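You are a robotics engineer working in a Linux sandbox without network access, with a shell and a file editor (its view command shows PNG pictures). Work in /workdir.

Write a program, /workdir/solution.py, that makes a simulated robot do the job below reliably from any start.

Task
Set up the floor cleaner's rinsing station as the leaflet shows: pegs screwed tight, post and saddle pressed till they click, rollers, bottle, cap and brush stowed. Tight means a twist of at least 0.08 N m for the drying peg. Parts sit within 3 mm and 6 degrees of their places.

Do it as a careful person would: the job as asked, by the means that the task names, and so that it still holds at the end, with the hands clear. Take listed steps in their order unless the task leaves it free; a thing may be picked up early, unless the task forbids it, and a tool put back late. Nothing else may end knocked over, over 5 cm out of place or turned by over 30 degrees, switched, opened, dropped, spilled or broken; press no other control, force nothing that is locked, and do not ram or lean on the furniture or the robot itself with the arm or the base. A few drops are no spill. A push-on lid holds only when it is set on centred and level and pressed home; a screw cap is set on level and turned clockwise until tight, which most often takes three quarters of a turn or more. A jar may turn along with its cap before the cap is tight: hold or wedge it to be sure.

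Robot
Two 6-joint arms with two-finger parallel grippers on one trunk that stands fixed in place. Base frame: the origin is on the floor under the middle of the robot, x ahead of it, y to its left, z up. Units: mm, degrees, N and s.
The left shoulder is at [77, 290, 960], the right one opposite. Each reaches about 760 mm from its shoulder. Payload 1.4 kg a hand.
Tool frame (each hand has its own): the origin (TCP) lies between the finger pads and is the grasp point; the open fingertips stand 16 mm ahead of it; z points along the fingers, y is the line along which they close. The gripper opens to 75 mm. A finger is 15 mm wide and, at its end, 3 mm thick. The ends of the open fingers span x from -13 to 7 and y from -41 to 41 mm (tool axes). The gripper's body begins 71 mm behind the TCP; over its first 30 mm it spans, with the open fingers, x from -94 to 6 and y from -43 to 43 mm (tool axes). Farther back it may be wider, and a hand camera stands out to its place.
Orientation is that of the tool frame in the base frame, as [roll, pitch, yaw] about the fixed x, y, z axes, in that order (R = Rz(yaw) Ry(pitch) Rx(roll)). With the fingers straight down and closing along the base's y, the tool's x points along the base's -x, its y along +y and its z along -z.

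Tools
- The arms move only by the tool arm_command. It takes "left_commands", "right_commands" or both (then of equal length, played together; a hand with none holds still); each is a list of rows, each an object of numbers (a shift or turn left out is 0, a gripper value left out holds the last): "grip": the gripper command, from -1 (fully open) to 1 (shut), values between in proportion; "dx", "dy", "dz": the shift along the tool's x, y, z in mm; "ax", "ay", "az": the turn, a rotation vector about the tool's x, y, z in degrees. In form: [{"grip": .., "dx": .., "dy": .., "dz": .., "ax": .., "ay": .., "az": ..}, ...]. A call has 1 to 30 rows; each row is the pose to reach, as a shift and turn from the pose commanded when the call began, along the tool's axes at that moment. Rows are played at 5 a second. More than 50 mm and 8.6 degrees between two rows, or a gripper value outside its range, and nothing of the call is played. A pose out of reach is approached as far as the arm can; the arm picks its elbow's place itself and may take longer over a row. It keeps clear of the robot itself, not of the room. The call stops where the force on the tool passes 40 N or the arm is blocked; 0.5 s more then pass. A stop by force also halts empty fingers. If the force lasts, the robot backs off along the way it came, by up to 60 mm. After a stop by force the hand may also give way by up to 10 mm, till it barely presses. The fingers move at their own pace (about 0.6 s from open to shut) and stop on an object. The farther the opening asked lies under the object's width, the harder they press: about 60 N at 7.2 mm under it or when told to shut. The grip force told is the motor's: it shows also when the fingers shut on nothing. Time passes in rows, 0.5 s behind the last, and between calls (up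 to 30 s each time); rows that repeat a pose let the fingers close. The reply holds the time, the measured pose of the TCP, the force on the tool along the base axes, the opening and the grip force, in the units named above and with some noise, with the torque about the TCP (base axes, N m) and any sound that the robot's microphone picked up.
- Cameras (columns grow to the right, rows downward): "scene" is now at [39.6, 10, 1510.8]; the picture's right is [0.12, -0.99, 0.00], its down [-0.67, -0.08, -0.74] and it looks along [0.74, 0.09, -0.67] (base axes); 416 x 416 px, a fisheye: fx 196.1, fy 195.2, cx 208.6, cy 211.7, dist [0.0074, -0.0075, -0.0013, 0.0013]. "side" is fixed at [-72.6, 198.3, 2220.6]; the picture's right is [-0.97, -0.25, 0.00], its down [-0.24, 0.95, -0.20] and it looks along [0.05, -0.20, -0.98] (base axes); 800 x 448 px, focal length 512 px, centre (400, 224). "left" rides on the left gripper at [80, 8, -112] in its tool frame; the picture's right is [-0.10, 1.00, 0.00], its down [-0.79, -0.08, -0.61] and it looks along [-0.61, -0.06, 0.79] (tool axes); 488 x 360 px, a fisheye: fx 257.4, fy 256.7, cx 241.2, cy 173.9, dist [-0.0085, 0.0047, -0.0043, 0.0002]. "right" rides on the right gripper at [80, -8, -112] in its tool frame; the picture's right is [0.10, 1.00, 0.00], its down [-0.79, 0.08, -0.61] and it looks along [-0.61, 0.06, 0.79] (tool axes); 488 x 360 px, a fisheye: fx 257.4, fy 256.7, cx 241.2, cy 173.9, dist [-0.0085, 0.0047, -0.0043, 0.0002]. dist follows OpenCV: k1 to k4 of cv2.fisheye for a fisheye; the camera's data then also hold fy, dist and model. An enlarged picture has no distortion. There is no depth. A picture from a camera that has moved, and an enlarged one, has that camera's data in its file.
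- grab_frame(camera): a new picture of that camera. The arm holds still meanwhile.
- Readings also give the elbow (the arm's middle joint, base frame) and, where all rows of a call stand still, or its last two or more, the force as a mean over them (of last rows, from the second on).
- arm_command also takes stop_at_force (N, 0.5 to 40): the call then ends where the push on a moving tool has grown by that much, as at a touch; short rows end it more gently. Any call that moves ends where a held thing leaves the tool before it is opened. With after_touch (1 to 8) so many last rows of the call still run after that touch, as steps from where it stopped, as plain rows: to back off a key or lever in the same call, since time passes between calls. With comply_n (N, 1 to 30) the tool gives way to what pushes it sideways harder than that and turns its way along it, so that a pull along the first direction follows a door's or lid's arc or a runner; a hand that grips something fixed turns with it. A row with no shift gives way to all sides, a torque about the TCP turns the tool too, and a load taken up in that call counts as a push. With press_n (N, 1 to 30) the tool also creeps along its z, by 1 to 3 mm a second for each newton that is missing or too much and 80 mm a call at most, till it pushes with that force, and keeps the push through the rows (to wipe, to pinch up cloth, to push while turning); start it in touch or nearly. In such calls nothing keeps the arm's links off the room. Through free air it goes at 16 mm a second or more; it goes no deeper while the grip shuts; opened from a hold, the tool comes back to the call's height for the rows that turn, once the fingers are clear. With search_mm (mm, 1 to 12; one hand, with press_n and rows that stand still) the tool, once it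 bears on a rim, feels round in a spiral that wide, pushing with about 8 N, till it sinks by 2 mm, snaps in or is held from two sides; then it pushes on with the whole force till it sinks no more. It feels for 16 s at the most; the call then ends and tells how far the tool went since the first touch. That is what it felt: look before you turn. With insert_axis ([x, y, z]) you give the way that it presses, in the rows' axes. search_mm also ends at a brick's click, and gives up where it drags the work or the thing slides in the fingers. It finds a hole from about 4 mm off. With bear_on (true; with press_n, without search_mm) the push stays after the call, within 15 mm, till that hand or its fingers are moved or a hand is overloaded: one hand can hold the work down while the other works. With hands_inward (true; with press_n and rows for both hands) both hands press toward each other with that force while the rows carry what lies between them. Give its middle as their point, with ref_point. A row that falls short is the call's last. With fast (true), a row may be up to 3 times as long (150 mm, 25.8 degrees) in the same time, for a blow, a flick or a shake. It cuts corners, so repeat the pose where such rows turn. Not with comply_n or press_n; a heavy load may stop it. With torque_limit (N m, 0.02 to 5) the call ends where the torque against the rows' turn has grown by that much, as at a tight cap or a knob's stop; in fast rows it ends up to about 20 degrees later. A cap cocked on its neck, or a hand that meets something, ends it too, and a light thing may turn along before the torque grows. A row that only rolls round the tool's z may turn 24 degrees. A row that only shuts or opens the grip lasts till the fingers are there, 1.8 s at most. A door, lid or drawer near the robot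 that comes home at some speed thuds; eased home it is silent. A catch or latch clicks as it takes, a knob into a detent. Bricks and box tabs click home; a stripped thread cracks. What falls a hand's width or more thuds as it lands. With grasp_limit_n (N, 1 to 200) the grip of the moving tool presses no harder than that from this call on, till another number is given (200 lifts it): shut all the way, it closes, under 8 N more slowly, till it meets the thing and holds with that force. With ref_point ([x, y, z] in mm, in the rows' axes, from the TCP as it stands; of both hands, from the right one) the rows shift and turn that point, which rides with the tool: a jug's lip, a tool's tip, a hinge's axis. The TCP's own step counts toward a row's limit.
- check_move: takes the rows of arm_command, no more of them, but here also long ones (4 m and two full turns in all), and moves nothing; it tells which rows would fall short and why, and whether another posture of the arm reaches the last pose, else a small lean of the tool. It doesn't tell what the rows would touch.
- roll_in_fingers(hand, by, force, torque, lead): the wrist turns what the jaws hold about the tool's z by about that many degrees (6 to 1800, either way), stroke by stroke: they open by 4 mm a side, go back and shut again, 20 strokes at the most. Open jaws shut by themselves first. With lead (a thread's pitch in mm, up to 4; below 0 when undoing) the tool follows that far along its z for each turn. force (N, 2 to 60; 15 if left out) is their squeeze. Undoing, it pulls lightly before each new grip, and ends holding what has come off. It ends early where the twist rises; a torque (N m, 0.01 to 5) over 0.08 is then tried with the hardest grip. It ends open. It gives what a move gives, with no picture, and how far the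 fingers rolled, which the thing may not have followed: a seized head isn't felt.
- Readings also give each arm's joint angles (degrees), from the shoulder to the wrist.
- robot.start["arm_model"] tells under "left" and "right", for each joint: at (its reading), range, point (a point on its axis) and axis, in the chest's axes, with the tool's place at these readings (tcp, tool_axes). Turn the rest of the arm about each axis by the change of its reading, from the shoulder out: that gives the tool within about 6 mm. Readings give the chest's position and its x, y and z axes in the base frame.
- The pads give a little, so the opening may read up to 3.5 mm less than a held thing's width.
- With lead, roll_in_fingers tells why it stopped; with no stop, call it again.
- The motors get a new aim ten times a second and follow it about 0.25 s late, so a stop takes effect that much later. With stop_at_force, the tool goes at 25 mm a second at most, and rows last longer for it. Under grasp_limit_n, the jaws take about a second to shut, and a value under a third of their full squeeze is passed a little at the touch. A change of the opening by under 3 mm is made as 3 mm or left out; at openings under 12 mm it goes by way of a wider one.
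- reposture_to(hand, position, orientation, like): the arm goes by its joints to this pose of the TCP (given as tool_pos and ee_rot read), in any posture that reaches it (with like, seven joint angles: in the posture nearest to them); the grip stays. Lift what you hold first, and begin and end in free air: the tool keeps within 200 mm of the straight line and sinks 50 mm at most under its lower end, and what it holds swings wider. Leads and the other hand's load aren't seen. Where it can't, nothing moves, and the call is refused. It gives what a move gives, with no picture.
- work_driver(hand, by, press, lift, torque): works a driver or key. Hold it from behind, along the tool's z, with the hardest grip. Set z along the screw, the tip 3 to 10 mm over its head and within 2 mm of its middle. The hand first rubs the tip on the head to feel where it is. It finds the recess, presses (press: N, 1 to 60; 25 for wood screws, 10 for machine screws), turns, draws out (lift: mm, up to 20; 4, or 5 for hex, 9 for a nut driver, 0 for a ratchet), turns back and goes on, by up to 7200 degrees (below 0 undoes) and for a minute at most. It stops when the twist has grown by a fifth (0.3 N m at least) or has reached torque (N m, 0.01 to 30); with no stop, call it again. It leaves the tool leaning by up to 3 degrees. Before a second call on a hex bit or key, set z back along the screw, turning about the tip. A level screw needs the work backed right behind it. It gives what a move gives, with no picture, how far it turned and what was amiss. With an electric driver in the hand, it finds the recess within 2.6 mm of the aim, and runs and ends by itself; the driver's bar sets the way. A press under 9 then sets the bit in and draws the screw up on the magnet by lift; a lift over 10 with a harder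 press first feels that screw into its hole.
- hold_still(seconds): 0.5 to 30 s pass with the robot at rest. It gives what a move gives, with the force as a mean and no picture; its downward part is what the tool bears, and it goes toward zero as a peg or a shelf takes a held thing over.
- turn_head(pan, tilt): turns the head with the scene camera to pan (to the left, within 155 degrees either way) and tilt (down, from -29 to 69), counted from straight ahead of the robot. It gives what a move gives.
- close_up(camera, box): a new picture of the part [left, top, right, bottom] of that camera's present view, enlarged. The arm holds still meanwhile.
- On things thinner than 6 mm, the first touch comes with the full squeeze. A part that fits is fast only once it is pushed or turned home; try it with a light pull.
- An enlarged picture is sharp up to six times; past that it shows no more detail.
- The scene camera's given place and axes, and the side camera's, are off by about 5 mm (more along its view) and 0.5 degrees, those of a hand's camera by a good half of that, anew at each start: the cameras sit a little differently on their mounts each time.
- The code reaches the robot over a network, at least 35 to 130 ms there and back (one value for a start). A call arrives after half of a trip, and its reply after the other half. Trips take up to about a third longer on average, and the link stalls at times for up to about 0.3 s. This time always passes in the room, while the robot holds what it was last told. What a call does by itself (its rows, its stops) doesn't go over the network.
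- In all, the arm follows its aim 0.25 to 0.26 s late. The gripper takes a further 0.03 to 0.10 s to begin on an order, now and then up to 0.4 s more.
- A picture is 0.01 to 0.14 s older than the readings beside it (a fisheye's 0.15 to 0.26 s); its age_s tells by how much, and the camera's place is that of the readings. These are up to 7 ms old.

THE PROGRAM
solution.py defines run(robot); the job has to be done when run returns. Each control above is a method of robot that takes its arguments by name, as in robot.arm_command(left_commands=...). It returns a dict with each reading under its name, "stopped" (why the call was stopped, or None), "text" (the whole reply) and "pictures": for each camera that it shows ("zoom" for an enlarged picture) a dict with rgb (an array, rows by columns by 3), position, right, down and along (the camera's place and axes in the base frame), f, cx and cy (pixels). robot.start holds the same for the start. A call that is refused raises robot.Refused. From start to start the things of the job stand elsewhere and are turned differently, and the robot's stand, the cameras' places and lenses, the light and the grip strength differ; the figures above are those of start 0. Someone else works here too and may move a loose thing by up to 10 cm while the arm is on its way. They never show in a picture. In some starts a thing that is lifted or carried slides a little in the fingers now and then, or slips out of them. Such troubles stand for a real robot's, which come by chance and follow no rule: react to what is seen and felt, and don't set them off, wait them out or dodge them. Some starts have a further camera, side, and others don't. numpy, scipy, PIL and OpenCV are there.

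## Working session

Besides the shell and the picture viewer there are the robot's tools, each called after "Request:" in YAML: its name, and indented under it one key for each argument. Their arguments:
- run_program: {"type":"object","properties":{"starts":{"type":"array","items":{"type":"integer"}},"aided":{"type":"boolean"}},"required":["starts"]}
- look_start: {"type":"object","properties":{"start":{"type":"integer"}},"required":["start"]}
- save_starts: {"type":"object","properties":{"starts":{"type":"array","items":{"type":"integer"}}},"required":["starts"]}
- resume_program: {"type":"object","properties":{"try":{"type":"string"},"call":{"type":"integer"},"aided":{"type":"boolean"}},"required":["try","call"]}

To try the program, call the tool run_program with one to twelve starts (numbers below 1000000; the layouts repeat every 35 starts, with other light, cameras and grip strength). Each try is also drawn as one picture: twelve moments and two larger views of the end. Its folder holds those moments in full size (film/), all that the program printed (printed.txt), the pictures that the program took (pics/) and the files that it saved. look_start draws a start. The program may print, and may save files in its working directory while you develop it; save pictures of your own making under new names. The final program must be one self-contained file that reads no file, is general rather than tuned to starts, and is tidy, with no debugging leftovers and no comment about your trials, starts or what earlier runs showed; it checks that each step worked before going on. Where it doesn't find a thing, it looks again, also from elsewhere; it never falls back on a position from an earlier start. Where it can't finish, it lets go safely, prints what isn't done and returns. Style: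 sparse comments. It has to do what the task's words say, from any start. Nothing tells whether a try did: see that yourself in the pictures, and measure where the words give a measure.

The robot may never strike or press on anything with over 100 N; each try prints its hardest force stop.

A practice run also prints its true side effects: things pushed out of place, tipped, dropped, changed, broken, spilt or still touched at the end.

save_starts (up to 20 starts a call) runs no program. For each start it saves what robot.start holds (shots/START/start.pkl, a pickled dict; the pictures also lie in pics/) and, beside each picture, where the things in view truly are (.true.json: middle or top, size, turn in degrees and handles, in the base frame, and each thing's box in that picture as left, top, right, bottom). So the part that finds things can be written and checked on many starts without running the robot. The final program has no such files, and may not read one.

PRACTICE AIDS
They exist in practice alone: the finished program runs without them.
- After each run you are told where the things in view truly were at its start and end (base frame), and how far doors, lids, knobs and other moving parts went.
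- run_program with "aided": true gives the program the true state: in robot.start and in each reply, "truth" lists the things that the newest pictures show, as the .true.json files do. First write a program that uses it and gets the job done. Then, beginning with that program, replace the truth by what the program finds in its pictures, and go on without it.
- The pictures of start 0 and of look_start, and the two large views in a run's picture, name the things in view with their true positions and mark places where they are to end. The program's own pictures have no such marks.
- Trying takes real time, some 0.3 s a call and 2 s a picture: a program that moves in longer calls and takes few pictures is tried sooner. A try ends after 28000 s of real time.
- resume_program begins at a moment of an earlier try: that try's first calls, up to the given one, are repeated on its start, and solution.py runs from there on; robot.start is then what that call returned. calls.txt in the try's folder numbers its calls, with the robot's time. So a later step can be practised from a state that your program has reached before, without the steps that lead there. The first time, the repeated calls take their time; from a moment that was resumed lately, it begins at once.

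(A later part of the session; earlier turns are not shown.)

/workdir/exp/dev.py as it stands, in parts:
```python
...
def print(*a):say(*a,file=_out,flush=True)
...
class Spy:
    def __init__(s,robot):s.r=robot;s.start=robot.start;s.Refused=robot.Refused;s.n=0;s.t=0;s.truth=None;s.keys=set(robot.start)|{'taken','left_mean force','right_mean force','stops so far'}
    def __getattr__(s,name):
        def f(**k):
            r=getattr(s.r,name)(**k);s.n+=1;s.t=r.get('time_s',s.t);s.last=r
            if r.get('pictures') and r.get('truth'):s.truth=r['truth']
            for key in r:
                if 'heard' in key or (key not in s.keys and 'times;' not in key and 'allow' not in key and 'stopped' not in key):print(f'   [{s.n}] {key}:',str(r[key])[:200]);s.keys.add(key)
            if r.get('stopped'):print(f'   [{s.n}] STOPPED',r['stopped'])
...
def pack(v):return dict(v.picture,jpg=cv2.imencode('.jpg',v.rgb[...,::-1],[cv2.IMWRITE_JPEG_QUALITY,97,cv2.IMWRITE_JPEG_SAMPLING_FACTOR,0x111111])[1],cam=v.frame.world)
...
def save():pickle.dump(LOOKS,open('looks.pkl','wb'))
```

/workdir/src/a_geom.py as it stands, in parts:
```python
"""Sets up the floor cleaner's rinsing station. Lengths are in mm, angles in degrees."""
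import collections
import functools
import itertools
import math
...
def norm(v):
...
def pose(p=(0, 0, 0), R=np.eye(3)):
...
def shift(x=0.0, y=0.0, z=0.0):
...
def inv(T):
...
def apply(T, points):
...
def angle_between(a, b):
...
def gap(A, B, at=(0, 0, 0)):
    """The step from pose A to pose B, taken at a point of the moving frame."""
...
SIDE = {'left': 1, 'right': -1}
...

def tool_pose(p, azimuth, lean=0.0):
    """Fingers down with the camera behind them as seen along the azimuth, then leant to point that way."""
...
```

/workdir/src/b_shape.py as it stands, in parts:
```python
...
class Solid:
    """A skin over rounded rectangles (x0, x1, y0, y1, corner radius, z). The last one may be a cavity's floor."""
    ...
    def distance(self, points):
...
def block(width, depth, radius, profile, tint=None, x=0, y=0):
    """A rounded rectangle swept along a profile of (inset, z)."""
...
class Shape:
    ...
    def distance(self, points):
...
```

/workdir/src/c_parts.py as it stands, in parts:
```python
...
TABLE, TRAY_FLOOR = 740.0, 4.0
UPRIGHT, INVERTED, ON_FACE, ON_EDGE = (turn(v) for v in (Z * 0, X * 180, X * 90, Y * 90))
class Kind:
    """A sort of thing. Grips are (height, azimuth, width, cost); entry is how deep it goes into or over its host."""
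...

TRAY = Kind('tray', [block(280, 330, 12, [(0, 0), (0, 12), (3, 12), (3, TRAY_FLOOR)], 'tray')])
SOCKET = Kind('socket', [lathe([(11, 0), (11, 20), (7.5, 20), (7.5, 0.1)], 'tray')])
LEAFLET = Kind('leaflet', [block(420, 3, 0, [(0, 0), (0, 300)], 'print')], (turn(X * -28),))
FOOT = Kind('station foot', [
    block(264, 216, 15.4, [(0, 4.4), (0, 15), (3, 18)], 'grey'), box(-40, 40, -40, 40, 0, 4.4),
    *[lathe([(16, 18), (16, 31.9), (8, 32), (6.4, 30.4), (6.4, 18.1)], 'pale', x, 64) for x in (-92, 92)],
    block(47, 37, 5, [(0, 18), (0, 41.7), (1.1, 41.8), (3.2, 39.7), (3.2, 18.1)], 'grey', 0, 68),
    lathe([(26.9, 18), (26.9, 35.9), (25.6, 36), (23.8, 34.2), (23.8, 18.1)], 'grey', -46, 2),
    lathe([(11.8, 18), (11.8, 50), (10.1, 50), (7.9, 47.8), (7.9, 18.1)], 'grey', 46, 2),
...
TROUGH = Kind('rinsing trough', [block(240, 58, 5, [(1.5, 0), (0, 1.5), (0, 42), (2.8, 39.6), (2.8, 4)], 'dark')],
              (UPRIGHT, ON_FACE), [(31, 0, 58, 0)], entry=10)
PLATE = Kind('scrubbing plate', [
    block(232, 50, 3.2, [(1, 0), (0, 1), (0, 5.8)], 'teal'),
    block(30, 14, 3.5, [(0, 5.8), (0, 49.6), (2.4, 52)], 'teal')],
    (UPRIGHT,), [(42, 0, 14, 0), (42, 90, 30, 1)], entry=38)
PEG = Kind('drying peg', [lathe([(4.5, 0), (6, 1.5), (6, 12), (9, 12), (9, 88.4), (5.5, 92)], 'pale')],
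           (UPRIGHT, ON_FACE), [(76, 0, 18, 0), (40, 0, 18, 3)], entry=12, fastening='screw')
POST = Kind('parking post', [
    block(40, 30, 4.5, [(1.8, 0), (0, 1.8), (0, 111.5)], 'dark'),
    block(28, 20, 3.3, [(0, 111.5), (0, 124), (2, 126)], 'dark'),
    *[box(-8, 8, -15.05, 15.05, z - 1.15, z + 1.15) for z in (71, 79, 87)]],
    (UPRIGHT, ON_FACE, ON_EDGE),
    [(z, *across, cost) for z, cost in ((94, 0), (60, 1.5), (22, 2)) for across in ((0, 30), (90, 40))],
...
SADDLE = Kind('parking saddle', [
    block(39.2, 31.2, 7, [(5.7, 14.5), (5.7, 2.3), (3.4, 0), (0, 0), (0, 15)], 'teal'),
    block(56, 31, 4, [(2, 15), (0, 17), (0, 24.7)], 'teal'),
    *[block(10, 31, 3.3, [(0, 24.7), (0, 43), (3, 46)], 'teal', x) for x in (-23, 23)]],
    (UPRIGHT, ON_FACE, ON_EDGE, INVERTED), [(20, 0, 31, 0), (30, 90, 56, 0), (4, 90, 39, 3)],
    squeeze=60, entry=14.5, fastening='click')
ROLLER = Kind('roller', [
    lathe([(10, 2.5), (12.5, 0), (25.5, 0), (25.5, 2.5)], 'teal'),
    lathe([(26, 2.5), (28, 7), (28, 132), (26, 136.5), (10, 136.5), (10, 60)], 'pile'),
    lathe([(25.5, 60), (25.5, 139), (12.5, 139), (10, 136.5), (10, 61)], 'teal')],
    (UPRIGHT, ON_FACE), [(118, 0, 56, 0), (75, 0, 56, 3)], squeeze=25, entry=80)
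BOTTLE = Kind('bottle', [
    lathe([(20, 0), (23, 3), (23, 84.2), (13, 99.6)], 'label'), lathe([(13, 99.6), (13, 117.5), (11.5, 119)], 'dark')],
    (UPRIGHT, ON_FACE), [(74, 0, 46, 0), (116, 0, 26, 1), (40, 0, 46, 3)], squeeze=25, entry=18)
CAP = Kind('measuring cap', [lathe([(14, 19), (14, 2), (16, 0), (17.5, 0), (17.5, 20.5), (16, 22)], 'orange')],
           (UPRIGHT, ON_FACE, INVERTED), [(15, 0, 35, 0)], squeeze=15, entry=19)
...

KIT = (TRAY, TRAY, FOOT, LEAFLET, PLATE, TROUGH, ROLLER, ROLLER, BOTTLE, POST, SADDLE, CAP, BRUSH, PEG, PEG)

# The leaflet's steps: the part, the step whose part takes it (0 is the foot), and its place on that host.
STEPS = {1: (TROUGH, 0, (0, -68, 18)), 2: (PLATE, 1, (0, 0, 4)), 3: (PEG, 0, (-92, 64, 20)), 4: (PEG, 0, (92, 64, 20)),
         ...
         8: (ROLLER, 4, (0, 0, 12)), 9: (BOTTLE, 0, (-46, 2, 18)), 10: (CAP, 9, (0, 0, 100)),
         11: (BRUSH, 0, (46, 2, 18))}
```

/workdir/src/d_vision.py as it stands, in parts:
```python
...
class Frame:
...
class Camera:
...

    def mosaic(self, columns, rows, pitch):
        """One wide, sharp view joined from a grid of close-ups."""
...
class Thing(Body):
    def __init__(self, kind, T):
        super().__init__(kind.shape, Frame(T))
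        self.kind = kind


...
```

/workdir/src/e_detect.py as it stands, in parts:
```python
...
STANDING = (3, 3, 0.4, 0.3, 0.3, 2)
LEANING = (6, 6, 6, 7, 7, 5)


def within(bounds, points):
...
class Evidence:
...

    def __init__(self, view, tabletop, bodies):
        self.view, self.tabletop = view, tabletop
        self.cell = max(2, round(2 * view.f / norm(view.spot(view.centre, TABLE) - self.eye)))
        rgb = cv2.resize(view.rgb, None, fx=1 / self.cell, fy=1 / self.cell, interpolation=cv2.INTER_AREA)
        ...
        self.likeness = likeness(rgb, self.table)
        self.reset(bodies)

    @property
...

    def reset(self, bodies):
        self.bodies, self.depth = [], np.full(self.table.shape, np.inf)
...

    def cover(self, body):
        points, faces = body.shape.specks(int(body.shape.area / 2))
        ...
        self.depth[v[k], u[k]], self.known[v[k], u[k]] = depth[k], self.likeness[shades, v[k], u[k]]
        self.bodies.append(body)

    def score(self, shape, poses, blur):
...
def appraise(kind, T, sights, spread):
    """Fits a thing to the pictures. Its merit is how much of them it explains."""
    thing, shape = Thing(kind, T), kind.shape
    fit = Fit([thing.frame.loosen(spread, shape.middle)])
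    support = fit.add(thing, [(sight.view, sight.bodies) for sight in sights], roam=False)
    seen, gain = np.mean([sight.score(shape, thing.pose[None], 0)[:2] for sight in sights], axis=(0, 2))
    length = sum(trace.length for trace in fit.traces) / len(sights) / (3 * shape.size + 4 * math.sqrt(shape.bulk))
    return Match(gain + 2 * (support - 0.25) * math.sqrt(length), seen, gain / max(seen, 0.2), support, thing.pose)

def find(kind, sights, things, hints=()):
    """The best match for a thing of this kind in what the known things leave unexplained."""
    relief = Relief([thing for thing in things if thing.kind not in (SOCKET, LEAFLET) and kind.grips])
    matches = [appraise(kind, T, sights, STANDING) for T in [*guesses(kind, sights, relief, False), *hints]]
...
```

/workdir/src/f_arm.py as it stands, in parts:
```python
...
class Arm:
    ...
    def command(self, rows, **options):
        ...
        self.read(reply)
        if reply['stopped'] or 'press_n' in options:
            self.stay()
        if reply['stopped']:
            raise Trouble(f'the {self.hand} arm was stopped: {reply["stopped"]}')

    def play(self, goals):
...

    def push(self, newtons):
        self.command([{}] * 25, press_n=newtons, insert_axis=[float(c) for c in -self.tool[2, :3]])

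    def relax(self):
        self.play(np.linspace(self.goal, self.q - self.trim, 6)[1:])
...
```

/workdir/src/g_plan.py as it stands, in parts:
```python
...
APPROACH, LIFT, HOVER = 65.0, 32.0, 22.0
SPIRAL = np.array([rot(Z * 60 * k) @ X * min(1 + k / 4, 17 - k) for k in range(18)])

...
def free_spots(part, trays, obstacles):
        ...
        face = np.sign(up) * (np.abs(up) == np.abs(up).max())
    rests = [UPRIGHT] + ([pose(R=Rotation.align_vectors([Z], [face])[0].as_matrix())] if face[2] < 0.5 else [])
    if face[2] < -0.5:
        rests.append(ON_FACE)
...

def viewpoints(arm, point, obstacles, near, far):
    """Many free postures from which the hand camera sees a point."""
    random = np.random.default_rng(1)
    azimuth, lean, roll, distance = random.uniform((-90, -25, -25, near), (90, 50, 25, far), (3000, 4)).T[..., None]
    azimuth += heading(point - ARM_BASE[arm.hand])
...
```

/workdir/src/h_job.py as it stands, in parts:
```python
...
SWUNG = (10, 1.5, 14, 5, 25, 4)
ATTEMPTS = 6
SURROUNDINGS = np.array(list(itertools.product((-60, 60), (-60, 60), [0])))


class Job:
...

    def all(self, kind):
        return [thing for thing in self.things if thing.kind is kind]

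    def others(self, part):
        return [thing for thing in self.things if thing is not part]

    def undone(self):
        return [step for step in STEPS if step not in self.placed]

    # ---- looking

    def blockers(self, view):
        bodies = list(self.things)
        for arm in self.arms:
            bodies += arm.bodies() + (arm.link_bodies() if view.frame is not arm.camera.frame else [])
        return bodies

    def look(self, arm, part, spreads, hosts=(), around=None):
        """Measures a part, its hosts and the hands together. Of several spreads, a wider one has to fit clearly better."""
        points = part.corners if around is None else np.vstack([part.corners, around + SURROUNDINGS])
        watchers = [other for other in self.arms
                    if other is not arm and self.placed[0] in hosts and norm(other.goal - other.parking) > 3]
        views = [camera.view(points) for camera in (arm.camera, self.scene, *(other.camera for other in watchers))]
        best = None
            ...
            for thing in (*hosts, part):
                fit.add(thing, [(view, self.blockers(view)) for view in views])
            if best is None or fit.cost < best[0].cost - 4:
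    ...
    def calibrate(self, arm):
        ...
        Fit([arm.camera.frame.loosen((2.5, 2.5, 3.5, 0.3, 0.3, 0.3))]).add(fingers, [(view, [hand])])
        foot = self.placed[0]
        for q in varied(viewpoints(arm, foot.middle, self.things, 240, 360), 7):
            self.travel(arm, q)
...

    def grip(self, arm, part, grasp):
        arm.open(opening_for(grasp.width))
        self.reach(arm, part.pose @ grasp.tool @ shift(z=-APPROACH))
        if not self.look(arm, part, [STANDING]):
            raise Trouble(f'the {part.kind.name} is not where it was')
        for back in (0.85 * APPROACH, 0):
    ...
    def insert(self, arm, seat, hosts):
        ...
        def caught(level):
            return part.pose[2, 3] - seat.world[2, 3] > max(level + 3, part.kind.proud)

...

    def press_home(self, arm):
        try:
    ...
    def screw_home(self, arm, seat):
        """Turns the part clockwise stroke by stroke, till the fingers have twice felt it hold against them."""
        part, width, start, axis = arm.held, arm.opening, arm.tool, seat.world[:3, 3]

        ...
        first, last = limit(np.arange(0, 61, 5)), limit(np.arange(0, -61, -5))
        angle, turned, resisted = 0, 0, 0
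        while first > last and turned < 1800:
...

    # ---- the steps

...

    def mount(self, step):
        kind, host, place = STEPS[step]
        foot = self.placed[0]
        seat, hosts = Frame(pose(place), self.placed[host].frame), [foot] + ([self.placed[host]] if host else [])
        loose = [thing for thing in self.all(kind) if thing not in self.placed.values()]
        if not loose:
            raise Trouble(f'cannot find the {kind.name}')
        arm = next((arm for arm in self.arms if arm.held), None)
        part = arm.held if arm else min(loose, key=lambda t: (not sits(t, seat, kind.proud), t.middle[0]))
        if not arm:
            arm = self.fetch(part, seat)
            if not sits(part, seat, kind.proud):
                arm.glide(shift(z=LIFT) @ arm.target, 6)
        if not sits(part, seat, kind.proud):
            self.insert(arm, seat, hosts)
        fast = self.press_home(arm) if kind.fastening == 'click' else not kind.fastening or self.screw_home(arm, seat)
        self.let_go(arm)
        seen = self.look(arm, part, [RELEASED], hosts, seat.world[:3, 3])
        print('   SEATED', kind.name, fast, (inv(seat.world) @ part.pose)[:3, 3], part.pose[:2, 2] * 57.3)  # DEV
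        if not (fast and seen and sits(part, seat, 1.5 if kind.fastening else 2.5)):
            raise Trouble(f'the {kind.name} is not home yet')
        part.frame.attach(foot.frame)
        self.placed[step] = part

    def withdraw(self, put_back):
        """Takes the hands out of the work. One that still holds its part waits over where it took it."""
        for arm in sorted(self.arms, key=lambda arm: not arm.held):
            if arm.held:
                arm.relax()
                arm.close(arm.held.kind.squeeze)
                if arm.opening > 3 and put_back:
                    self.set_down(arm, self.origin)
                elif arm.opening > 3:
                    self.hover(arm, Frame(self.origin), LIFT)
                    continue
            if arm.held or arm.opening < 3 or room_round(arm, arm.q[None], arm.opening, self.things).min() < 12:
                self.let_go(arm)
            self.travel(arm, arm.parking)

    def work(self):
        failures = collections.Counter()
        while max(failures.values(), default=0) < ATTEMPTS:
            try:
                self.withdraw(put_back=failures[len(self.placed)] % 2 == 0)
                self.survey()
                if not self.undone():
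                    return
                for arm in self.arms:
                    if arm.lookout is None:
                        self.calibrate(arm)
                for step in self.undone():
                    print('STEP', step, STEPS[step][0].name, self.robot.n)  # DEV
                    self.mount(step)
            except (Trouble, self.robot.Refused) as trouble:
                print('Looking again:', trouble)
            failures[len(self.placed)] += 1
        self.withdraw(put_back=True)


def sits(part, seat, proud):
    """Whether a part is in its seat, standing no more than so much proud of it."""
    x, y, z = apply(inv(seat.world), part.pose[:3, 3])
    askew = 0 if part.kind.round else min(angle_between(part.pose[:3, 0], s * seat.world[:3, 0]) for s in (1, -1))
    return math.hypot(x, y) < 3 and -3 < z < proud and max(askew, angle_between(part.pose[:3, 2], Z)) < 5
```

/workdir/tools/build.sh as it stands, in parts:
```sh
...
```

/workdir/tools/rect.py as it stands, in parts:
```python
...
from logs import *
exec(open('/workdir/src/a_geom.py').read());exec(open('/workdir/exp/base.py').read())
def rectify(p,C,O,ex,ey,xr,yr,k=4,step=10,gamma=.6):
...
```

```bash
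cd /workdir && cat > /tmp/e.py <<'E'
from ed import ed
ed('src/c_parts.py',
"TRAY = Kind('tray', [block(280, 330, 12, [(0, 0), (0, 12), (3, 12), (3, TRAY_FLOOR)], 'tray')])",
"TRAY = Kind('tray', [block(280, 330, 15, [(0, 0), (0, 12), (4, TRAY_FLOOR)], 'tray')])",
"         11: (BRUSH, 0, (46, 2, 18))}\n",
'''         11: (BRUSH, 0, (46, 2, 18))}


@functools.cache
def station(steps):
    """The foot with the parts of these steps on it, as one sort of thing."""
    places, solids = {0: np.zeros(3)}, list(FOOT.shape.solids)
    for step, (kind, host, place) in STEPS.items():
        x, y, z = places[step] = places[host] + place
        solids += [Solid(s.sections + (x, x, y, y, 0, z), s.tint, s.steps) for s in kind.shape.solids if step in steps]
    return Kind('station', solids)
''',
"KIT = (TRAY, TRAY, FOOT, LEAFLET, PLATE, TROUGH, ROLLER, ROLLER, BOTTLE, POST, SADDLE, CAP, BRUSH, PEG, PEG)\n",
"KIT = (TRAY, TRAY, FOOT, LEAFLET, PLATE, TROUGH, ROLLER, ROLLER, BOTTLE, POST, SADDLE, CAP, BRUSH, PEG, PEG)\nSLENDER = (PEG, BRUSH)\n")
ed('src/d_vision.py',
"""    def __init__(self, kind, T):
        super().__init__(kind.shape, Frame(T))
        self.kind = kind
""","""    def __init__(self, kind, T=None):
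        super().__init__(kind.shape, Frame(T))
        self.kind, self.fast = kind, False
""")
ed('src/e_detect.py',
("    def __init__(self, view, tabletop, bodies):","        self.cell ="),
'''    def __init__(self, view, tabletop, limbs):
        self.view, self.tabletop, self.limbs = view, tabletop, [Body(limb.shape, Frame(limb.pose)) for limb in limbs]
''',
"        self.reset(bodies)\n","",
("    def reset(self, bodies):","    def cover("),
'''    def given(self, things):
        self.bodies, self.depth = self.limbs + things, np.full(self.table.shape, np.inf)
        self.known = np.where(self.table, self.likeness[0], self.likeness.max(0))
        for body in self.bodies:
            self.cover(body)
        return self

''',
"        self.bodies.append(body)\n","",
("    fit = Fit([thing.frame.loosen(spread, shape.middle)])","    seen, gain = np.mean"),
'''    hands = [sight.view.frame.loosen(HANDHELD) for sight in sights[:-1]]
    fit = Fit([thing.frame.loosen(spread, shape.middle)] + hands)
    support = fit.add(thing, [(sight.view, sight.bodies) for sight in sights], roam=False)
''',
"    return Match(gain + 2",
"""    for frame in hands:
        frame.local = frame.prior
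    return Match(gain + 2""",
'''    """Fits a thing to the pictures. Its merit is how much of them it explains."""''',
'''    """Fits a thing to the pictures, of which the last is the head's. Its merit is how much of them it explains."""''',
"    relief = Relief([thing","    sights = [sight.given(things) for sight in sights]\n    relief = Relief([thing",
"LEANING = (6, 6, 6, 7, 7, 5)\n","LEANING = (6, 6, 6, 7, 7, 5)\nHANDHELD = (1.5, 1.5, 1.5, 0.2, 0.2, 0.2)\n")
ed('src/f_arm.py',("    def push(self","    def relax("),"",
("        if reply['stopped'] or 'press_n' in options:","            raise Trouble(f'the {self.hand} arm was stopped"),"        if reply['stopped']:\n            self.stay()\n")
ed('src/g_plan.py',
"    rests = [UPRIGHT] + ([pose(R=Rotation.align_vectors([Z], [face])[0].as_matrix())] if face[2] < 0.5 else [])\n",
"""    rests = [ON_FACE if kind in SLENDER else UPRIGHT]
    if face[2] < 0.5:
        rests.append(pose(R=Rotation.align_vectors([Z], [face])[0].as_matrix()))
""",
("def viewpoints(","    azimuth, lean"),'''def viewpoints(arm, point, obstacles, near, far):
    """Many free postures from which the hand camera sees a point."""
''',
"= random.uniform((-90, -25","= CHANCE.uniform((-90, -25",
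"SPIRAL =","CHANCE = np.random.default_rng(1)\nSPIRAL =")
ed('src/h_job.py',
("SURROUNDINGS =","    def all("),
'''GAZES = ((0, 60), (0, 53), (-8, 65), (8, 60))
SQUARE = np.array(list(itertools.product((-1, 1), (-1, 1), [0])))


class Job:
    def __init__(self, robot):
        self.robot, self.arms = robot, [Arm(robot, hand) for hand in SIDE]
        self.kit, self.things = [Thing(kind) for kind in KIT], []
        self.foot = self.kit[KIT.index(FOOT)]
        self.placed, self.failures = {0: self.foot}, collections.Counter()
        self.doubtful = {thing for thing in self.kit if thing.kind.grips}
        self.scene = self.tabletop = self.origin = None

''',
("    def others(self","    def look("),
'''    def others(self, part):
        return [thing for thing in self.things if not part or part.frame not in thing.frame.chain()]

    def undone(self):
        return [step for step in STEPS if step not in self.placed]

    def seat(self, step):
        _, host, place = STEPS[step]
        return Frame(pose(place), self.placed[host].frame)

    def partner(self, arm):
        return self.arms[1 - self.arms.index(arm)]

    # ---- looking

    def limbs(self, view):
        return [body for arm in self.arms
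                for body in arm.bodies() + (arm.link_bodies() if view.frame is not arm.camera.frame else [])]

''',
"around + SURROUNDINGS","around + 60 * SQUARE",
"if other is not arm and self.placed[0] in hosts","if other is not arm and self.foot in hosts",
"[(view, self.blockers(view)) for view in views]","[(view, self.things + self.limbs(view)) for view in views]",
("        foot = self.placed[0]\n        for q in varied","    def grip("),
'''        for q in varied(viewpoints(arm, self.foot.middle, self.things, 240, 360), 7):
            self.travel(arm, q)
            self.look(arm, self.foot, [STEADY])
        arm.lookout = lookout(arm, self.foot.middle + Z * 50, self.things)
        self.travel(arm, arm.parking)

    def get_bearings(self):
        """Finds the table and the kit, and squares the head's camera and the arms with them."""
        for pan, tilt in GAZES:
            self.robot.turn_head(pan=pan, tilt=tilt)
            self.scene = Camera(self.robot, 'scene', self.robot.grab_frame(camera='scene')['pictures']['scene'])
            view = self.scene.mosaic()
            self.tabletop, self.things = find_tabletop(view), []
            self.pick_out(Evidence(view, self.tabletop, self.limbs(view)))
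            if all(thing in self.things for thing in self.kit if not thing.kind.grips):
                break
        self.require(self.foot)
        landmarks = [thing for thing in self.things if thing.kind in (FOOT, PLATE, TROUGH, ROLLER, BOTTLE)]
        fit = Fit([view.frame.loosen((0.01, 0.01, 6, 0.5, 0.5, 0.01))]
                  + [thing.frame.loosen((20, 20, 0.2, 0.1, 0.1, 2)) for thing in landmarks])
        for thing in landmarks:
            fit.add(thing, [(view, self.things)], roam=False)
        for arm in self.arms:
            self.calibrate(arm)

    def require(self, thing):
        if thing not in self.things:
            raise Trouble(f'cannot find the {thing.kind.name}')

    def appearance(self, thing):
        return station(frozenset(self.placed)) if thing is self.foot else thing.kind

    def hints(self, thing):
        """Poses worth checking besides those that the pictures suggest: where it last was, and its seats."""
        seats = [self.seat(step).world for step in self.undone()
                 if STEPS[step][0] is thing.kind and self.placed.get(STEPS[step][1]) in self.things]
        return seats + ([] if thing.pose is None else [thing.pose])

    def pick_out(self, overview):
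        """Looks for all missing things in the head's view."""
        for thing in self.kit:
            if thing not in self.things:
                match = find(self.appearance(thing), [overview], self.others(thing), self.hints(thing))
                if match.merit > 0.5 and match.colour > (0.03 if thing.kind.grips else 0.15):
                    thing.frame.local = match.pose
                    self.things.append(thing)

    def peek(self, point, reach, obstacles):
        """A free hand's view of a place, from another side than the head's."""
        def merit(option):
            arm, q = option
            eye = (arm.frames(q)[6] @ arm.camera.frame.local)[:3, 3]
            parallax = angle_between(eye - point, self.scene.frame.world[:3, 3] - point)
            return unhidden(eye, point + 12 * SQUARE, obstacles).mean() + min(parallax, 45) / 60 - norm(q - arm.q) / 400

        busy = [body for arm in self.arms if arm.held for body in arm.bodies() + arm.link_bodies()]
        options = [(arm, q) for arm in self.arms if not arm.held
                   for q in viewpoints(arm, point, self.things + busy, 220, 380)[:12]]
        if not options:
            return []
        arm, q = max(options, key=merit)
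        if not self.partner(arm).held:
            self.travel(self.partner(arm), self.partner(arm).parking)
        self.travel(arm, q)
        view = arm.camera.view(point + reach * SQUARE)
        limbs, view.frame = self.limbs(view), Frame(view.frame.world)
        return [Evidence(view, self.tabletop, limbs)]

    def inspect(self, part, overview, last):
        """Makes sure of a part with a hand's camera. If it is not where it seemed to be, searches the table."""
        others, hints = self.others(part), self.hints(part)
        places = [(part.middle, 30 + part.shape.size / 2)] * 2 if part in self.things else []
        around = [last, self.foot.middle, *(tray.middle for tray in self.all(TRAY)), *(self.foot.middle + 130 * SQUARE)]
        for point, reach in places + [(np.r_[p[:2], TABLE + 30], 130) for p in around]:
            match = find(part.kind, self.peek(point, reach, others) + [overview], others, hints)
            if match.merit > 0.45 and match.colour > 0.05 and match.support > 0.42:
                part.frame.local, self.things = match.pose, others + [part]
                self.doubtful.remove(part)
                return
        self.things = others

    def note_sockets(self):
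        """Slender parts that stand on a tray do so in sockets, which stay behind as obstacles."""
        for part, tray in itertools.product(self.things, self.all(TRAY)):
            base = part.pose[:3, 3]
            if (part.kind in SLENDER and part.pose[2, 2] > 0.95 and tray.shape.distance(apply(inv(tray.pose), [base])) < 6
                    and all(norm(socket.pose[:3, 3] - base) > 10 for socket in self.all(SOCKET))):
                self.things.append(Thing(SOCKET, pose(base)))
                self.things[-1].frame.attach(tray.frame)

    def survey(self):
        """Checks that all things are where they were, and finds those that are not."""
        view = self.scene.mosaic()
        overview = Evidence(view, self.tabletop, self.limbs(view))
        movable = [thing for thing in self.kit if not thing.fast and all(arm.held is not thing for arm in self.arms)]
        last = {thing: (self.foot if thing.pose is None else thing).middle for thing in movable}
        for group in ([t for t in movable if not t.kind.grips], [t for t in movable if t.kind.grips]):
            for thing in group:
                if thing in self.things and (thing in self.doubtful or not self.confirm(thing, overview)):
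                    self.forget(thing)
            self.pick_out(overview)
            self.require(self.foot)
        for part in sorted(self.doubtful.intersection(movable), key=lambda part: last[part][1]):
            self.inspect(part, overview, last[part])
        self.note_sockets()

    def confirm(self, thing, overview):
        match = appraise(self.appearance(thing), thing.pose, [overview.given(self.others(thing))], STEADY)
        return match.seen < 0.35 or match.support > 0.35 and match.colour > -0.15

    def forget(self, thing):
        self.things.remove(thing)
        if thing.kind.grips:
            thing.frame.attach(None)
            self.doubtful.add(thing)
            self.placed = {step: part for step, part in self.placed.items() if part is not thing}

    # ---- moving

    def travel(self, arm, goal):
        if norm(arm.goal - goal) > 0.5:
            other = self.partner(arm)
            obstacles = self.others(arm.held) + other.bodies() + other.link_bodies()
            for path, pace in zip(route(arm, goal, obstacles), (25, 35, 20)):
                if len(path):
                    arm.follow(path, pace)

    def reach(self, arm, T):
        """Takes one hand to a pose, and the other to its lookout or out of the way."""
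        other = self.partner(arm)
        here, there = (SIDE[other.hand] * (p[1, 3] - self.foot.middle[1]) > 125 for p in (arm.tool, T))
        self.travel(other, other.parking if here or there else other.lookout)
        self.travel(arm, arm.solve(T))
        self.travel(other, other.parking if there else other.lookout)

''',
"        if not self.look(arm, part, [STANDING]):\n            raise Trouble(f'the {part.kind.name} is not where","        if not self.look(arm, part, [STANDING, LEANING]):\n            raise Trouble(f'the {part.kind.name} is not where",
"            return part.pose[2, 3] - seat.world[2, 3] > max","            return not arm.clicked and part.pose[2, 3] - seat.world[2, 3] > max",
("    def press_home(","        part, width, start, axis"),
'''    def press_home(self, arm, most):
        with contextlib.suppress(Trouble):
            for newtons in (6, 11, 16, *range(20, most + 1, 3)):
                if not arm.clicked:
                    arm.press(newtons)
                    print('   press', newtons, arm.wrench[:3], gap(arm.tool, arm.target).round(), arm.sounds)  # DEV
            arm.relax()
        return arm.clicked

    def screw_home(self, arm, seat):
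        """Turns the part clockwise stroke by stroke, till it has held against the fingers several times."""
''',
("        angle, turned, resisted = 0, 0, 0","    # ---- the steps"),
'''        angle, resisted, to_go = 0, 0, 360 * (part.pose[2, 3] - axis[2]) / PITCH
        while first > last and to_go > -1200:
            arm.follow(orbit(np.linspace(angle, last, 20), 4), 28)
            to_go -= angle - last
            twist = (arm.wrench[3:] + np.cross(arm.tool[:3, 3] - axis, arm.wrench[:3]) / 1000)[2]
            resisted += to_go < 270 and twist + 0.15 * gap(arm.target, arm.tool)[5] > 0.19
            print('   stroke %.0f' % to_go, resisted, 'twist %.2f' % twist, gap(arm.target, arm.tool).round(1), arm.wrench[:3], arm.opening, arm.reading['grip_force'], arm.sounds)  # DEV
            if resisted == len(SQUEEZES):
                break
            arm.open(width + 14)
            angle = first
            arm.follow(orbit(np.linspace(last, first, 20)), 38)
            arm.settle(1.0)
            arm.close(SQUEEZES[resisted])
            if abs(arm.opening - width) > 3:
                raise Trouble(f'lost hold of the {part.kind.name}')
        part.frame.local = inv(arm.tool) @ seat.world
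        return resisted == len(SQUEEZES)

''',
"ATTEMPTS = 6\n","ATTEMPTS = 6\nPITCH, SQUEEZES = 2.0, (15, 25, 25)\n",
("    def mount(","    def withdraw("),
'''    def mount(self, step):
        kind, host, _ = STEPS[step]
        seat, hosts = self.seat(step), [self.foot] + ([self.placed[host]] if host else [])
        loose = [thing for thing in self.all(kind) if thing not in self.placed.values()]
        if not loose:
            raise Trouble(f'cannot find the {kind.name}')
        arm = next((arm for arm in self.arms if arm.held), None)
        part = arm.held if arm else min(loose, key=lambda t: (not sits(t, seat, kind.proud), t.middle[0]))
        if part.kind is not kind:
            raise Trouble(f'the {kind.name} comes before the {part.kind.name}')
        if arm or kind.fastening or not sits(part, seat, kind.proud):
            self.doubtful.add(part)
            if not arm:
                arm = self.fetch(part, seat)
                if not sits(part, seat, kind.proud):
                    arm.glide(shift(z=LIFT) @ arm.target, 6)
            if not sits(part, seat, kind.proud):
                self.insert(arm, seat, hosts)
            self.secure(arm, seat, hosts, self.failures[step])
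            self.doubtful.remove(part)
        part.frame.attach(self.foot.frame)
        self.placed[step] = part

    def secure(self, arm, seat, hosts, attempt):
        """Fastens the held part if it needs that, lets go of it and checks that it is home."""
        part, fastening = arm.held, arm.held.kind.fastening
        try:
            clicked = fastening == 'click' and self.press_home(arm, min(23 + 6 * attempt, 32))
            tight = fastening == 'screw' and self.screw_home(arm, seat)
        finally:
            self.let_go(arm)
        home = self.look(arm, part, [RELEASED], hosts, seat.world[:3, 3]) and sits(part, seat, 1.5 if fastening else 2.5)
        print('   SEATED', part.kind.name, clicked or tight, (inv(seat.world) @ part.pose)[:3, 3], part.pose[:2, 2] * 57.3)  # DEV
        if not (clicked or home and (tight or not fastening)):
            raise Trouble(f'the {part.kind.name} is not home yet')
        part.fast = clicked or tight
        if part.fast:
            part.frame.local = seat.world

''',
("    def work(self):",None),
'''    def work(self):
        while max(self.failures.values(), default=0) < ATTEMPTS:
            step = min(self.undone(), default=None)
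            try:
                self.withdraw(put_back=self.failures[step] % 2 == 0)
                if any(arm.lookout is None for arm in self.arms):
                    self.get_bearings()
                self.survey()
                if not self.undone():
                    return
                if self.undone()[0] != step:
                    step = self.undone()[0]
                    self.failures[step] += 1
                print('STEP', step, STEPS[step][0].name, self.robot.n)  # DEV
                self.mount(step)
            except (Trouble, self.robot.Refused) as trouble:
                print('Looking again:', trouble)
                self.failures[step] += 1

    def clear_hands(self):
        """Puts back what is still held, or else lowers it on to what lies beneath, and parks the arms."""
        with contextlib.suppress(Trouble, self.robot.Refused):
            return self.withdraw(put_back=True)
        for arm in self.arms:
            with contextlib.suppress(Trouble, self.robot.Refused):
                if arm.held:
                    drop = Relief(self.others(arm.held)).clearance(arm.held.shape, arm.held.pose)
                    arm.glide(shift(z=-drop) @ arm.target, 6)
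            with contextlib.suppress(Trouble, self.robot.Refused):
                self.let_go(arm)
                self.travel(arm, arm.parking)


def sits(part, seat, proud):
    """Whether a part is in its seat, standing no more than so much proud of it."""
    x, y, z = apply(inv(seat.world), part.pose[:3, 3])
    askew = 0 if part.kind.round else min(angle_between(part.pose[:3, 0], s * seat.world[:3, 0]) for s in (1, -1))
    return math.hypot(x, y) < 5.5 and -4 < z < proud and max(askew, angle_between(part.pose[:3, 2], Z)) < 5


def run(robot):
    job = Job(robot)
    try:
        job.work()
    finally:
        job.clear_hands()
    undone = ', '.join(STEPS[step][0].name for step in job.undone())
    print(f'Not done: {undone}' if undone else 'The rinsing station is set up.')
''')
ed('src/a_geom.py',"import collections\n","import collections\nimport contextlib\n")
ed('src/d_vision.py',"def mosaic(self, columns, rows, pitch):","def mosaic(self, columns=4, rows=2, pitch=0.48):")
E
./py /tmp/e.py && cat > exp/t2.py <<'E'

FINDS=[]
def fmt(m):return '/'.join('%.0f'%(100*x) for x in (m.merit,m.colour,m.support,m.seen))
def terr(robot,kind,T):
    c=[x for x in map(true_thing,robot.world.values()) if x and (x.kind is kind or kind.name=='station' and x.kind is FOOT)]
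    return min([norm(x.middle-apply(T,x.shape.middle)) for x in c],default=-1)
_find=find
def find(kind,sights,things,hints=()):
    t0=time.process_time();m=_find(kind,sights,things,hints)
    for s in sights:
        if not hasattr(s,'packed'):s.packed=dict(pack(s.view),limbs=[(l.shape.solids[0].sections.copy(),l.pose) for l in s.limbs])
    print(f' find{len(FINDS)} [{SPY.n}]',len(sights),kind.name,fmt(m),apply(m.pose,kind.shape.middle).round(),m.pose[:3,2],'err %.0f'%terr(SPY,kind,m.pose),'cpu%.0f'%(time.process_time()-t0))
    FINDS.append(dict(kind=kind.name,sights=[s.packed for s in sights],cams=[s.view.frame.world for s in sights],top=sights[0].tabletop,things=[(t.kind.name,t.pose) for t in things],hints=hints,match=tuple(m),truth=list(SPY.world.values()),call=SPY.n))
    return m
_appraise=appraise;_confirm=Job.confirm;_survey=Job.survey;NOTES=[]
def appraise(*a):
    global LASTM;LASTM=_appraise(*a);return LASTM
def confirm(self,thing,overview):
    ok=_confirm(self,thing,overview);NOTES.append(thing.kind.name.split()[-1][:3]+' '+fmt(LASTM))
    if not ok:print('  survey: GONE',NOTES[-1],thing.middle.round(),'err %.0f'%terr(SPY,thing.kind,thing.pose))
    return ok
def survey(self):
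    t0=time.process_time();NOTES.clear();_survey(self);print(' confirm',' '.join(NOTES),'cpu%.0f'%(time.process_time()-t0))
Job.confirm=confirm;Job.survey=survey
_mosaic=Camera.mosaic
def mosaic(self):
    SPY.world={};SPY.collect=True;v=_mosaic(self);SPY.collect=False;return v
Camera.mosaic=mosaic
def verdict():
    ts=[t for t in map(true_thing,SPY.world.values()) if t];foot=[t for t in ts if t.kind is FOOT]
    if not foot:return
    P={0:np.zeros(3)};out=[]
    for s,(k,h,p) in STEPS.items():
        P[s]=P[h]+p;c=apply(foot[0].pose,P[s]+k.shape.middle);t=min([t for t in ts if t.kind is k],key=lambda t:norm(t.middle-c),default=None)
        out.append('%.1f/%.0f'%(norm(t.middle-c),angle_between(t.pose[:3,2],Z)) if t else '-')
    print('VERDICT',*out,'t%.0f'%SPY.t,'cpu%.0f'%time.process_time())
_run=run
def run(robot):
    global SPY;SPY=Spy(robot)
    try:_run(SPY)
    except Exception:
        import traceback;print(traceback.format_exc())
    finally:save();pickle.dump(FINDS,open('finds.pkl','wb'));verdict()
E
cat > /tmp/e.py <<'E'
from ed import ed
ed('exp/dev.py',"s.truth=None;","s.truth=None;s.world={};s.collect=False;",
"s.truth=r['truth']\n","s.truth=r['truth']\n            if s.collect:s.world.update({(t['name'],tuple(t['centre'])):t for t in r.get('truth') or ()})\n")
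E
./py /tmp/e.py; echo "SQUEEZES=(15,15,15,25,25,25,40,40,40,60,60,60)" > exp/x_screw.py
cat > tools/sum.sh <<'E'
#!/bin/sh
for d in /workdir/runs/$1_start*; do echo "== $(basename $d)"; awk '/^STEP/{s=$2} /Looking again|VERDICT|DROP|survey:| NO |heard: *[^ s]|Traceback|Error|Not done/{print s": "$0}' $d/dev.txt | cut -c1-${2:-150}; done
E
cat > /tmp/t.py <<'E'
from data import *
for run,k,S in surveys('014*'):
    if k:continue
    v=View(pic(S),Frame(S['cam']));ts=layout(int(run.split('start')[1])%35);fit=Fit([v.frame.loosen((4,4,6,.4,.4,.4))])
    for t in sorted(ts,key=lambda t:t.kind is not FOOT):
        if t.kind in(FOOT,PLATE,BOTTLE):fit.add(t,[(v,ts)])
    ev=Evidence(v,find_tabletop(v),[]);th=[];out=''
    for kind in (TRAY,TRAY):
        m=find(kind,[ev],th);t=Thing(kind,m.pose);th.append(t);x=min([x for x in ts if x.kind is kind],key=lambda x:norm(x.middle-t.middle))
        out+=f'{(t.middle-x.middle)[:2].round(1)} '+'/'.join('%.0f'%(100*x) for x in (m.merit,m.colour,m.support))+'  '
    t0=time.time();ev.given(ts);print(run,out,'%.2f'%(time.time()-t0))
E
./py /tmp/t.py
```

```text
014_start1 [1.8 2.7] 159/86/58  [0.7 1.1] 128/46/62   0.08
014_start12 [1.7 3.3] 138/56/62  [ 1.6 -1.1] 121/38/62   0.05
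014_start2 [-1.1  3.2] 117/55/53  [ 1.6 -0.1] 124/39/63   0.05
014_start35 [-2.2  2.2] 143/76/56  [ 0.9 -1.1] 122/29/67   0.05
014_start4 [-2.7  3.2] 123/68/50  [ 1.2 -0.8] 104/35/56   0.05
014_start5 [-1.6 -0.8] 155/76/61  [1.1 0.9] 129/35/68   0.05
014_start6 [-2.   3.3] 136/59/60  [0.7 0.2] 118/30/66   0.05
014_start7 [1.8 2.7] 158/85/58  [ 1.4 -0.4] 121/34/64   0.05
014_start8 [-1.1  0.9] 127/63/54  [1.3 0.7] 114/30/63   0.05
014_start9 [-3.1  0.8] 151/78/58  [ 1.2 -0.1] 105/29/59   0.05
```

```bash
cd /workdir && tools/build.sh exp/dev.py exp/t2.py exp/x_screw.py && echo ok
```

```text
ok
```

Request:
run_program:
  starts: [12,10,11]
  aided: true

```text
start 12: the program ran to its end; ended at 2677 s after 1242 calls; force stops 0; side effects: none; picture: runs/015_start12/film.png
truly, at the start (base frame, mm): station foot middle [287.0, -98.0, 765.0], turned 102.0 degrees; rinsing trough middle [259.0, 221.0, 765.0], turned -92.0 degrees; scrubbing plate middle [351.0, 217.0, 770.0], turned -92.0 degrees; long roller middle [452.0, -346.0, 813.0], turned -121.0 degrees; long roller middle [462.0, -494.0, 813.0], turned 0.0 degrees; small floor wash bottle middle [336.0, -352.0, 803.0], turned 172.0 degrees; measuring cap middle [323.0, -450.0, 755.0], turned 19.0 degrees; cleaning brush middle [374.0, -470.0, 811.0], turned -87.0 degrees; parking post middle [504.0, 149.0, 759.0], turned 4.0 degrees; parking saddle middle [504.0, 271.0, 760.0], turned 132.0 degrees; drying peg middle [261.0, -336.0, 790.0], turned -87.0 degrees; drying peg middle [264.0, -402.0, 790.0], turned -87.0 degrees; parts tray middle [377.0, 216.0, 746.0], turned -92.0 degrees; parts tray middle [370.0, -421.0, 752.0], turned -87.0 degrees; leaflet middle [689.0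, -67.0, 873.0], turned -93.0 degrees
truly, at the end (base frame, mm): station foot middle [287.0, -98.0, 765.0], turned 102.0 degrees; rinsing trough middle [354.0, -84.0, 779.0], turned -79.0 degrees; scrubbing plate middle [355.0, -84.0, 788.0], turned -79.0 degrees; long roller middle [452.0, -346.0, 813.0], turned -121.0 degrees; long roller middle [462.0, -494.0, 813.0], turned 0.0 degrees; small floor wash bottle middle [336.0, -352.0, 803.0], turned 172.0 degrees; measuring cap middle [323.0, -450.0, 755.0], turned 19.0 degrees; cleaning brush middle [374.0, -470.0, 811.0], turned -87.0 degrees; parking post middle [504.0, 149.0, 759.0], turned 4.0 degrees; parking saddle middle [504.0, 271.0, 760.0], turned 132.0 degrees; drying peg middle [243.0, -201.0, 806.0], turned -51.0 degrees; drying peg middle [206.0, -21.0, 806.0], turned -3.0 degrees; parts tray middle [370.0, -421.0, 752.0], turned -87.0 degrees

start 10: the program ran to its end; ended at 2553 s after 1152 calls; force stops 0; side effects: none; picture: runs/015_start10/film.png
truly, at the start (base frame, mm): station foot middle [408.0, -88.0, 765.0], turned 4.0 degrees; rinsing trough middle [308.0, 268.0, 765.0], turned -87.0 degrees; scrubbing plate middle [400.0, 273.0, 770.0], turned -87.0 degrees; long roller middle [653.0, -336.0, 809.0], turned -24.0 degrees; long roller middle [467.0, -402.0, 813.0], turned 6.0 degrees; small floor wash bottle middle [470.0, -297.0, 803.0], turned -34.0 degrees; measuring cap middle [397.0, -330.0, 755.0], turned 179.0 degrees; cleaning brush middle [404.0, -415.0, 811.0], turned -90.0 degrees; parking post middle [513.0, 254.0, 759.0], turned -173.0 degrees; parking saddle middle [559.0, 326.0, 760.0], turned 97.0 degrees; drying peg middle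 [297.0, -275.0, 790.0], turned -90.0 degrees; drying peg middle [297.0, -341.0, 790.0], turned -90.0 degrees; parts tray middle [402.0, -365.0, 752.0], turned -90.0 degrees; parts tray middle [426.0, 275.0, 746.0], turned -87.0 degrees; leaflet middle [748.0, 12.0, 873.0], turned -79.0 degrees
truly, at the end (base frame, mm): station foot middle [406.0, -86.0, 765.0], turned 5.0 degrees; rinsing trough middle [412.0, -153.0, 779.0], turned -175.0 degrees; scrubbing plate middle [413.0, -154.0, 788.0], turned -175.0 degrees; long roller middle [653.0, -336.0, 809.0], turned -24.0 degrees; long roller middle [467.0, -402.0, 813.0], turned 6.0 degrees; small floor wash bottle middle [470.0, -297.0, 803.0], turned -34.0 degrees; measuring cap middle [397.0, -330.0, 755.0], turned 180.0 degrees; cleaning brush middle [404.0, -415.0, 811.0], turned -90.0 degrees; parking post middle [513.0, 254.0, 759.0], turned -173.0 degrees; parking saddle middle [559.0, 326.0, 760.0], turned 97.0 degrees; drying peg middle [309.0, -30.0, 806.0], turned -58.0 degrees; drying peg middle [492.0, -14.0, 806.0], turned -24.0 degrees; parts tray middle [402.0, -365.0, 752.0], turned -90.0 degrees

start 11: the program ran to its end; ended at 2540 s after 1056 calls; force stops 0; side effects: none; picture: runs/015_start11/film.png
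truly, at the start (base frame, mm): station foot middle [449.0, 54.0, 765.0], turned -84.0 degrees; rinsing trough middle [344.0, 393.0, 765.0], turned -93.0 degrees; scrubbing plate middle [435.0, 387.0, 770.0], turned -93.0 degrees; long roller middle [547.0, -208.0, 813.0], turned -22.0 degrees; long roller middle [509.0, -307.0, 813.0], turned 152.0 degrees; small floor wash bottle middle [454.0, -209.0, 803.0], turned -95.0 degrees; measuring cap middle [385.0, -281.0, 755.0], turned 164.0 degrees; cleaning brush middle [444.0, -321.0, 811.0], turned -95.0 degrees; parking post middle [571.0, 311.0, 759.0], turned -163.0 degrees; parking saddle middle [581.0, 405.0, 760.0], turned 56.0 degrees; drying peg middle [349.0, -172.0, 790.0], turned -95.0 degrees; drying peg middle [344.0, -238.0, 790.0], turned -95.0 degrees; parts tray middle [446.0, -271.0, 752.0], turned -95.0 degrees; parts tray middle [461.0, 385.0, 746.0], turned -93.0 degrees
truly, at the end (base frame, mm): station foot middle [448.0, 54.0, 765.0], turned -85.0 degrees; rinsing trough middle [381.0, 47.0, 779.0], turned 95.0 degrees; scrubbing plate middle [381.0, 47.0, 788.0], turned -85.0 degrees; long roller middle [547.0, -208.0, 813.0], turned -22.0 degrees; long roller middle [509.0, -307.0, 813.0], turned 152.0 degrees; small floor wash bottle middle [453.0, -209.0, 803.0], turned -95.0 degrees; measuring cap middle [385.0, -281.0, 755.0], turned 164.0 degrees; cleaning brush middle [444.0, -321.0, 811.0], turned -95.0 degrees; parking post middle [571.0, 311.0, 759.0], turned -163.0 degrees; parking saddle middle [581.0, 405.0, 760.0], turned 56.0 degrees; drying peg middle [520.0, -31.0, 806.0], turned -93.0 degrees; drying peg middle [503.0, 152.0, 806.0], turned -66.0 degrees; parts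 tray middle [461.0, 385.0, 746.0], turned -93.0 degrees
```

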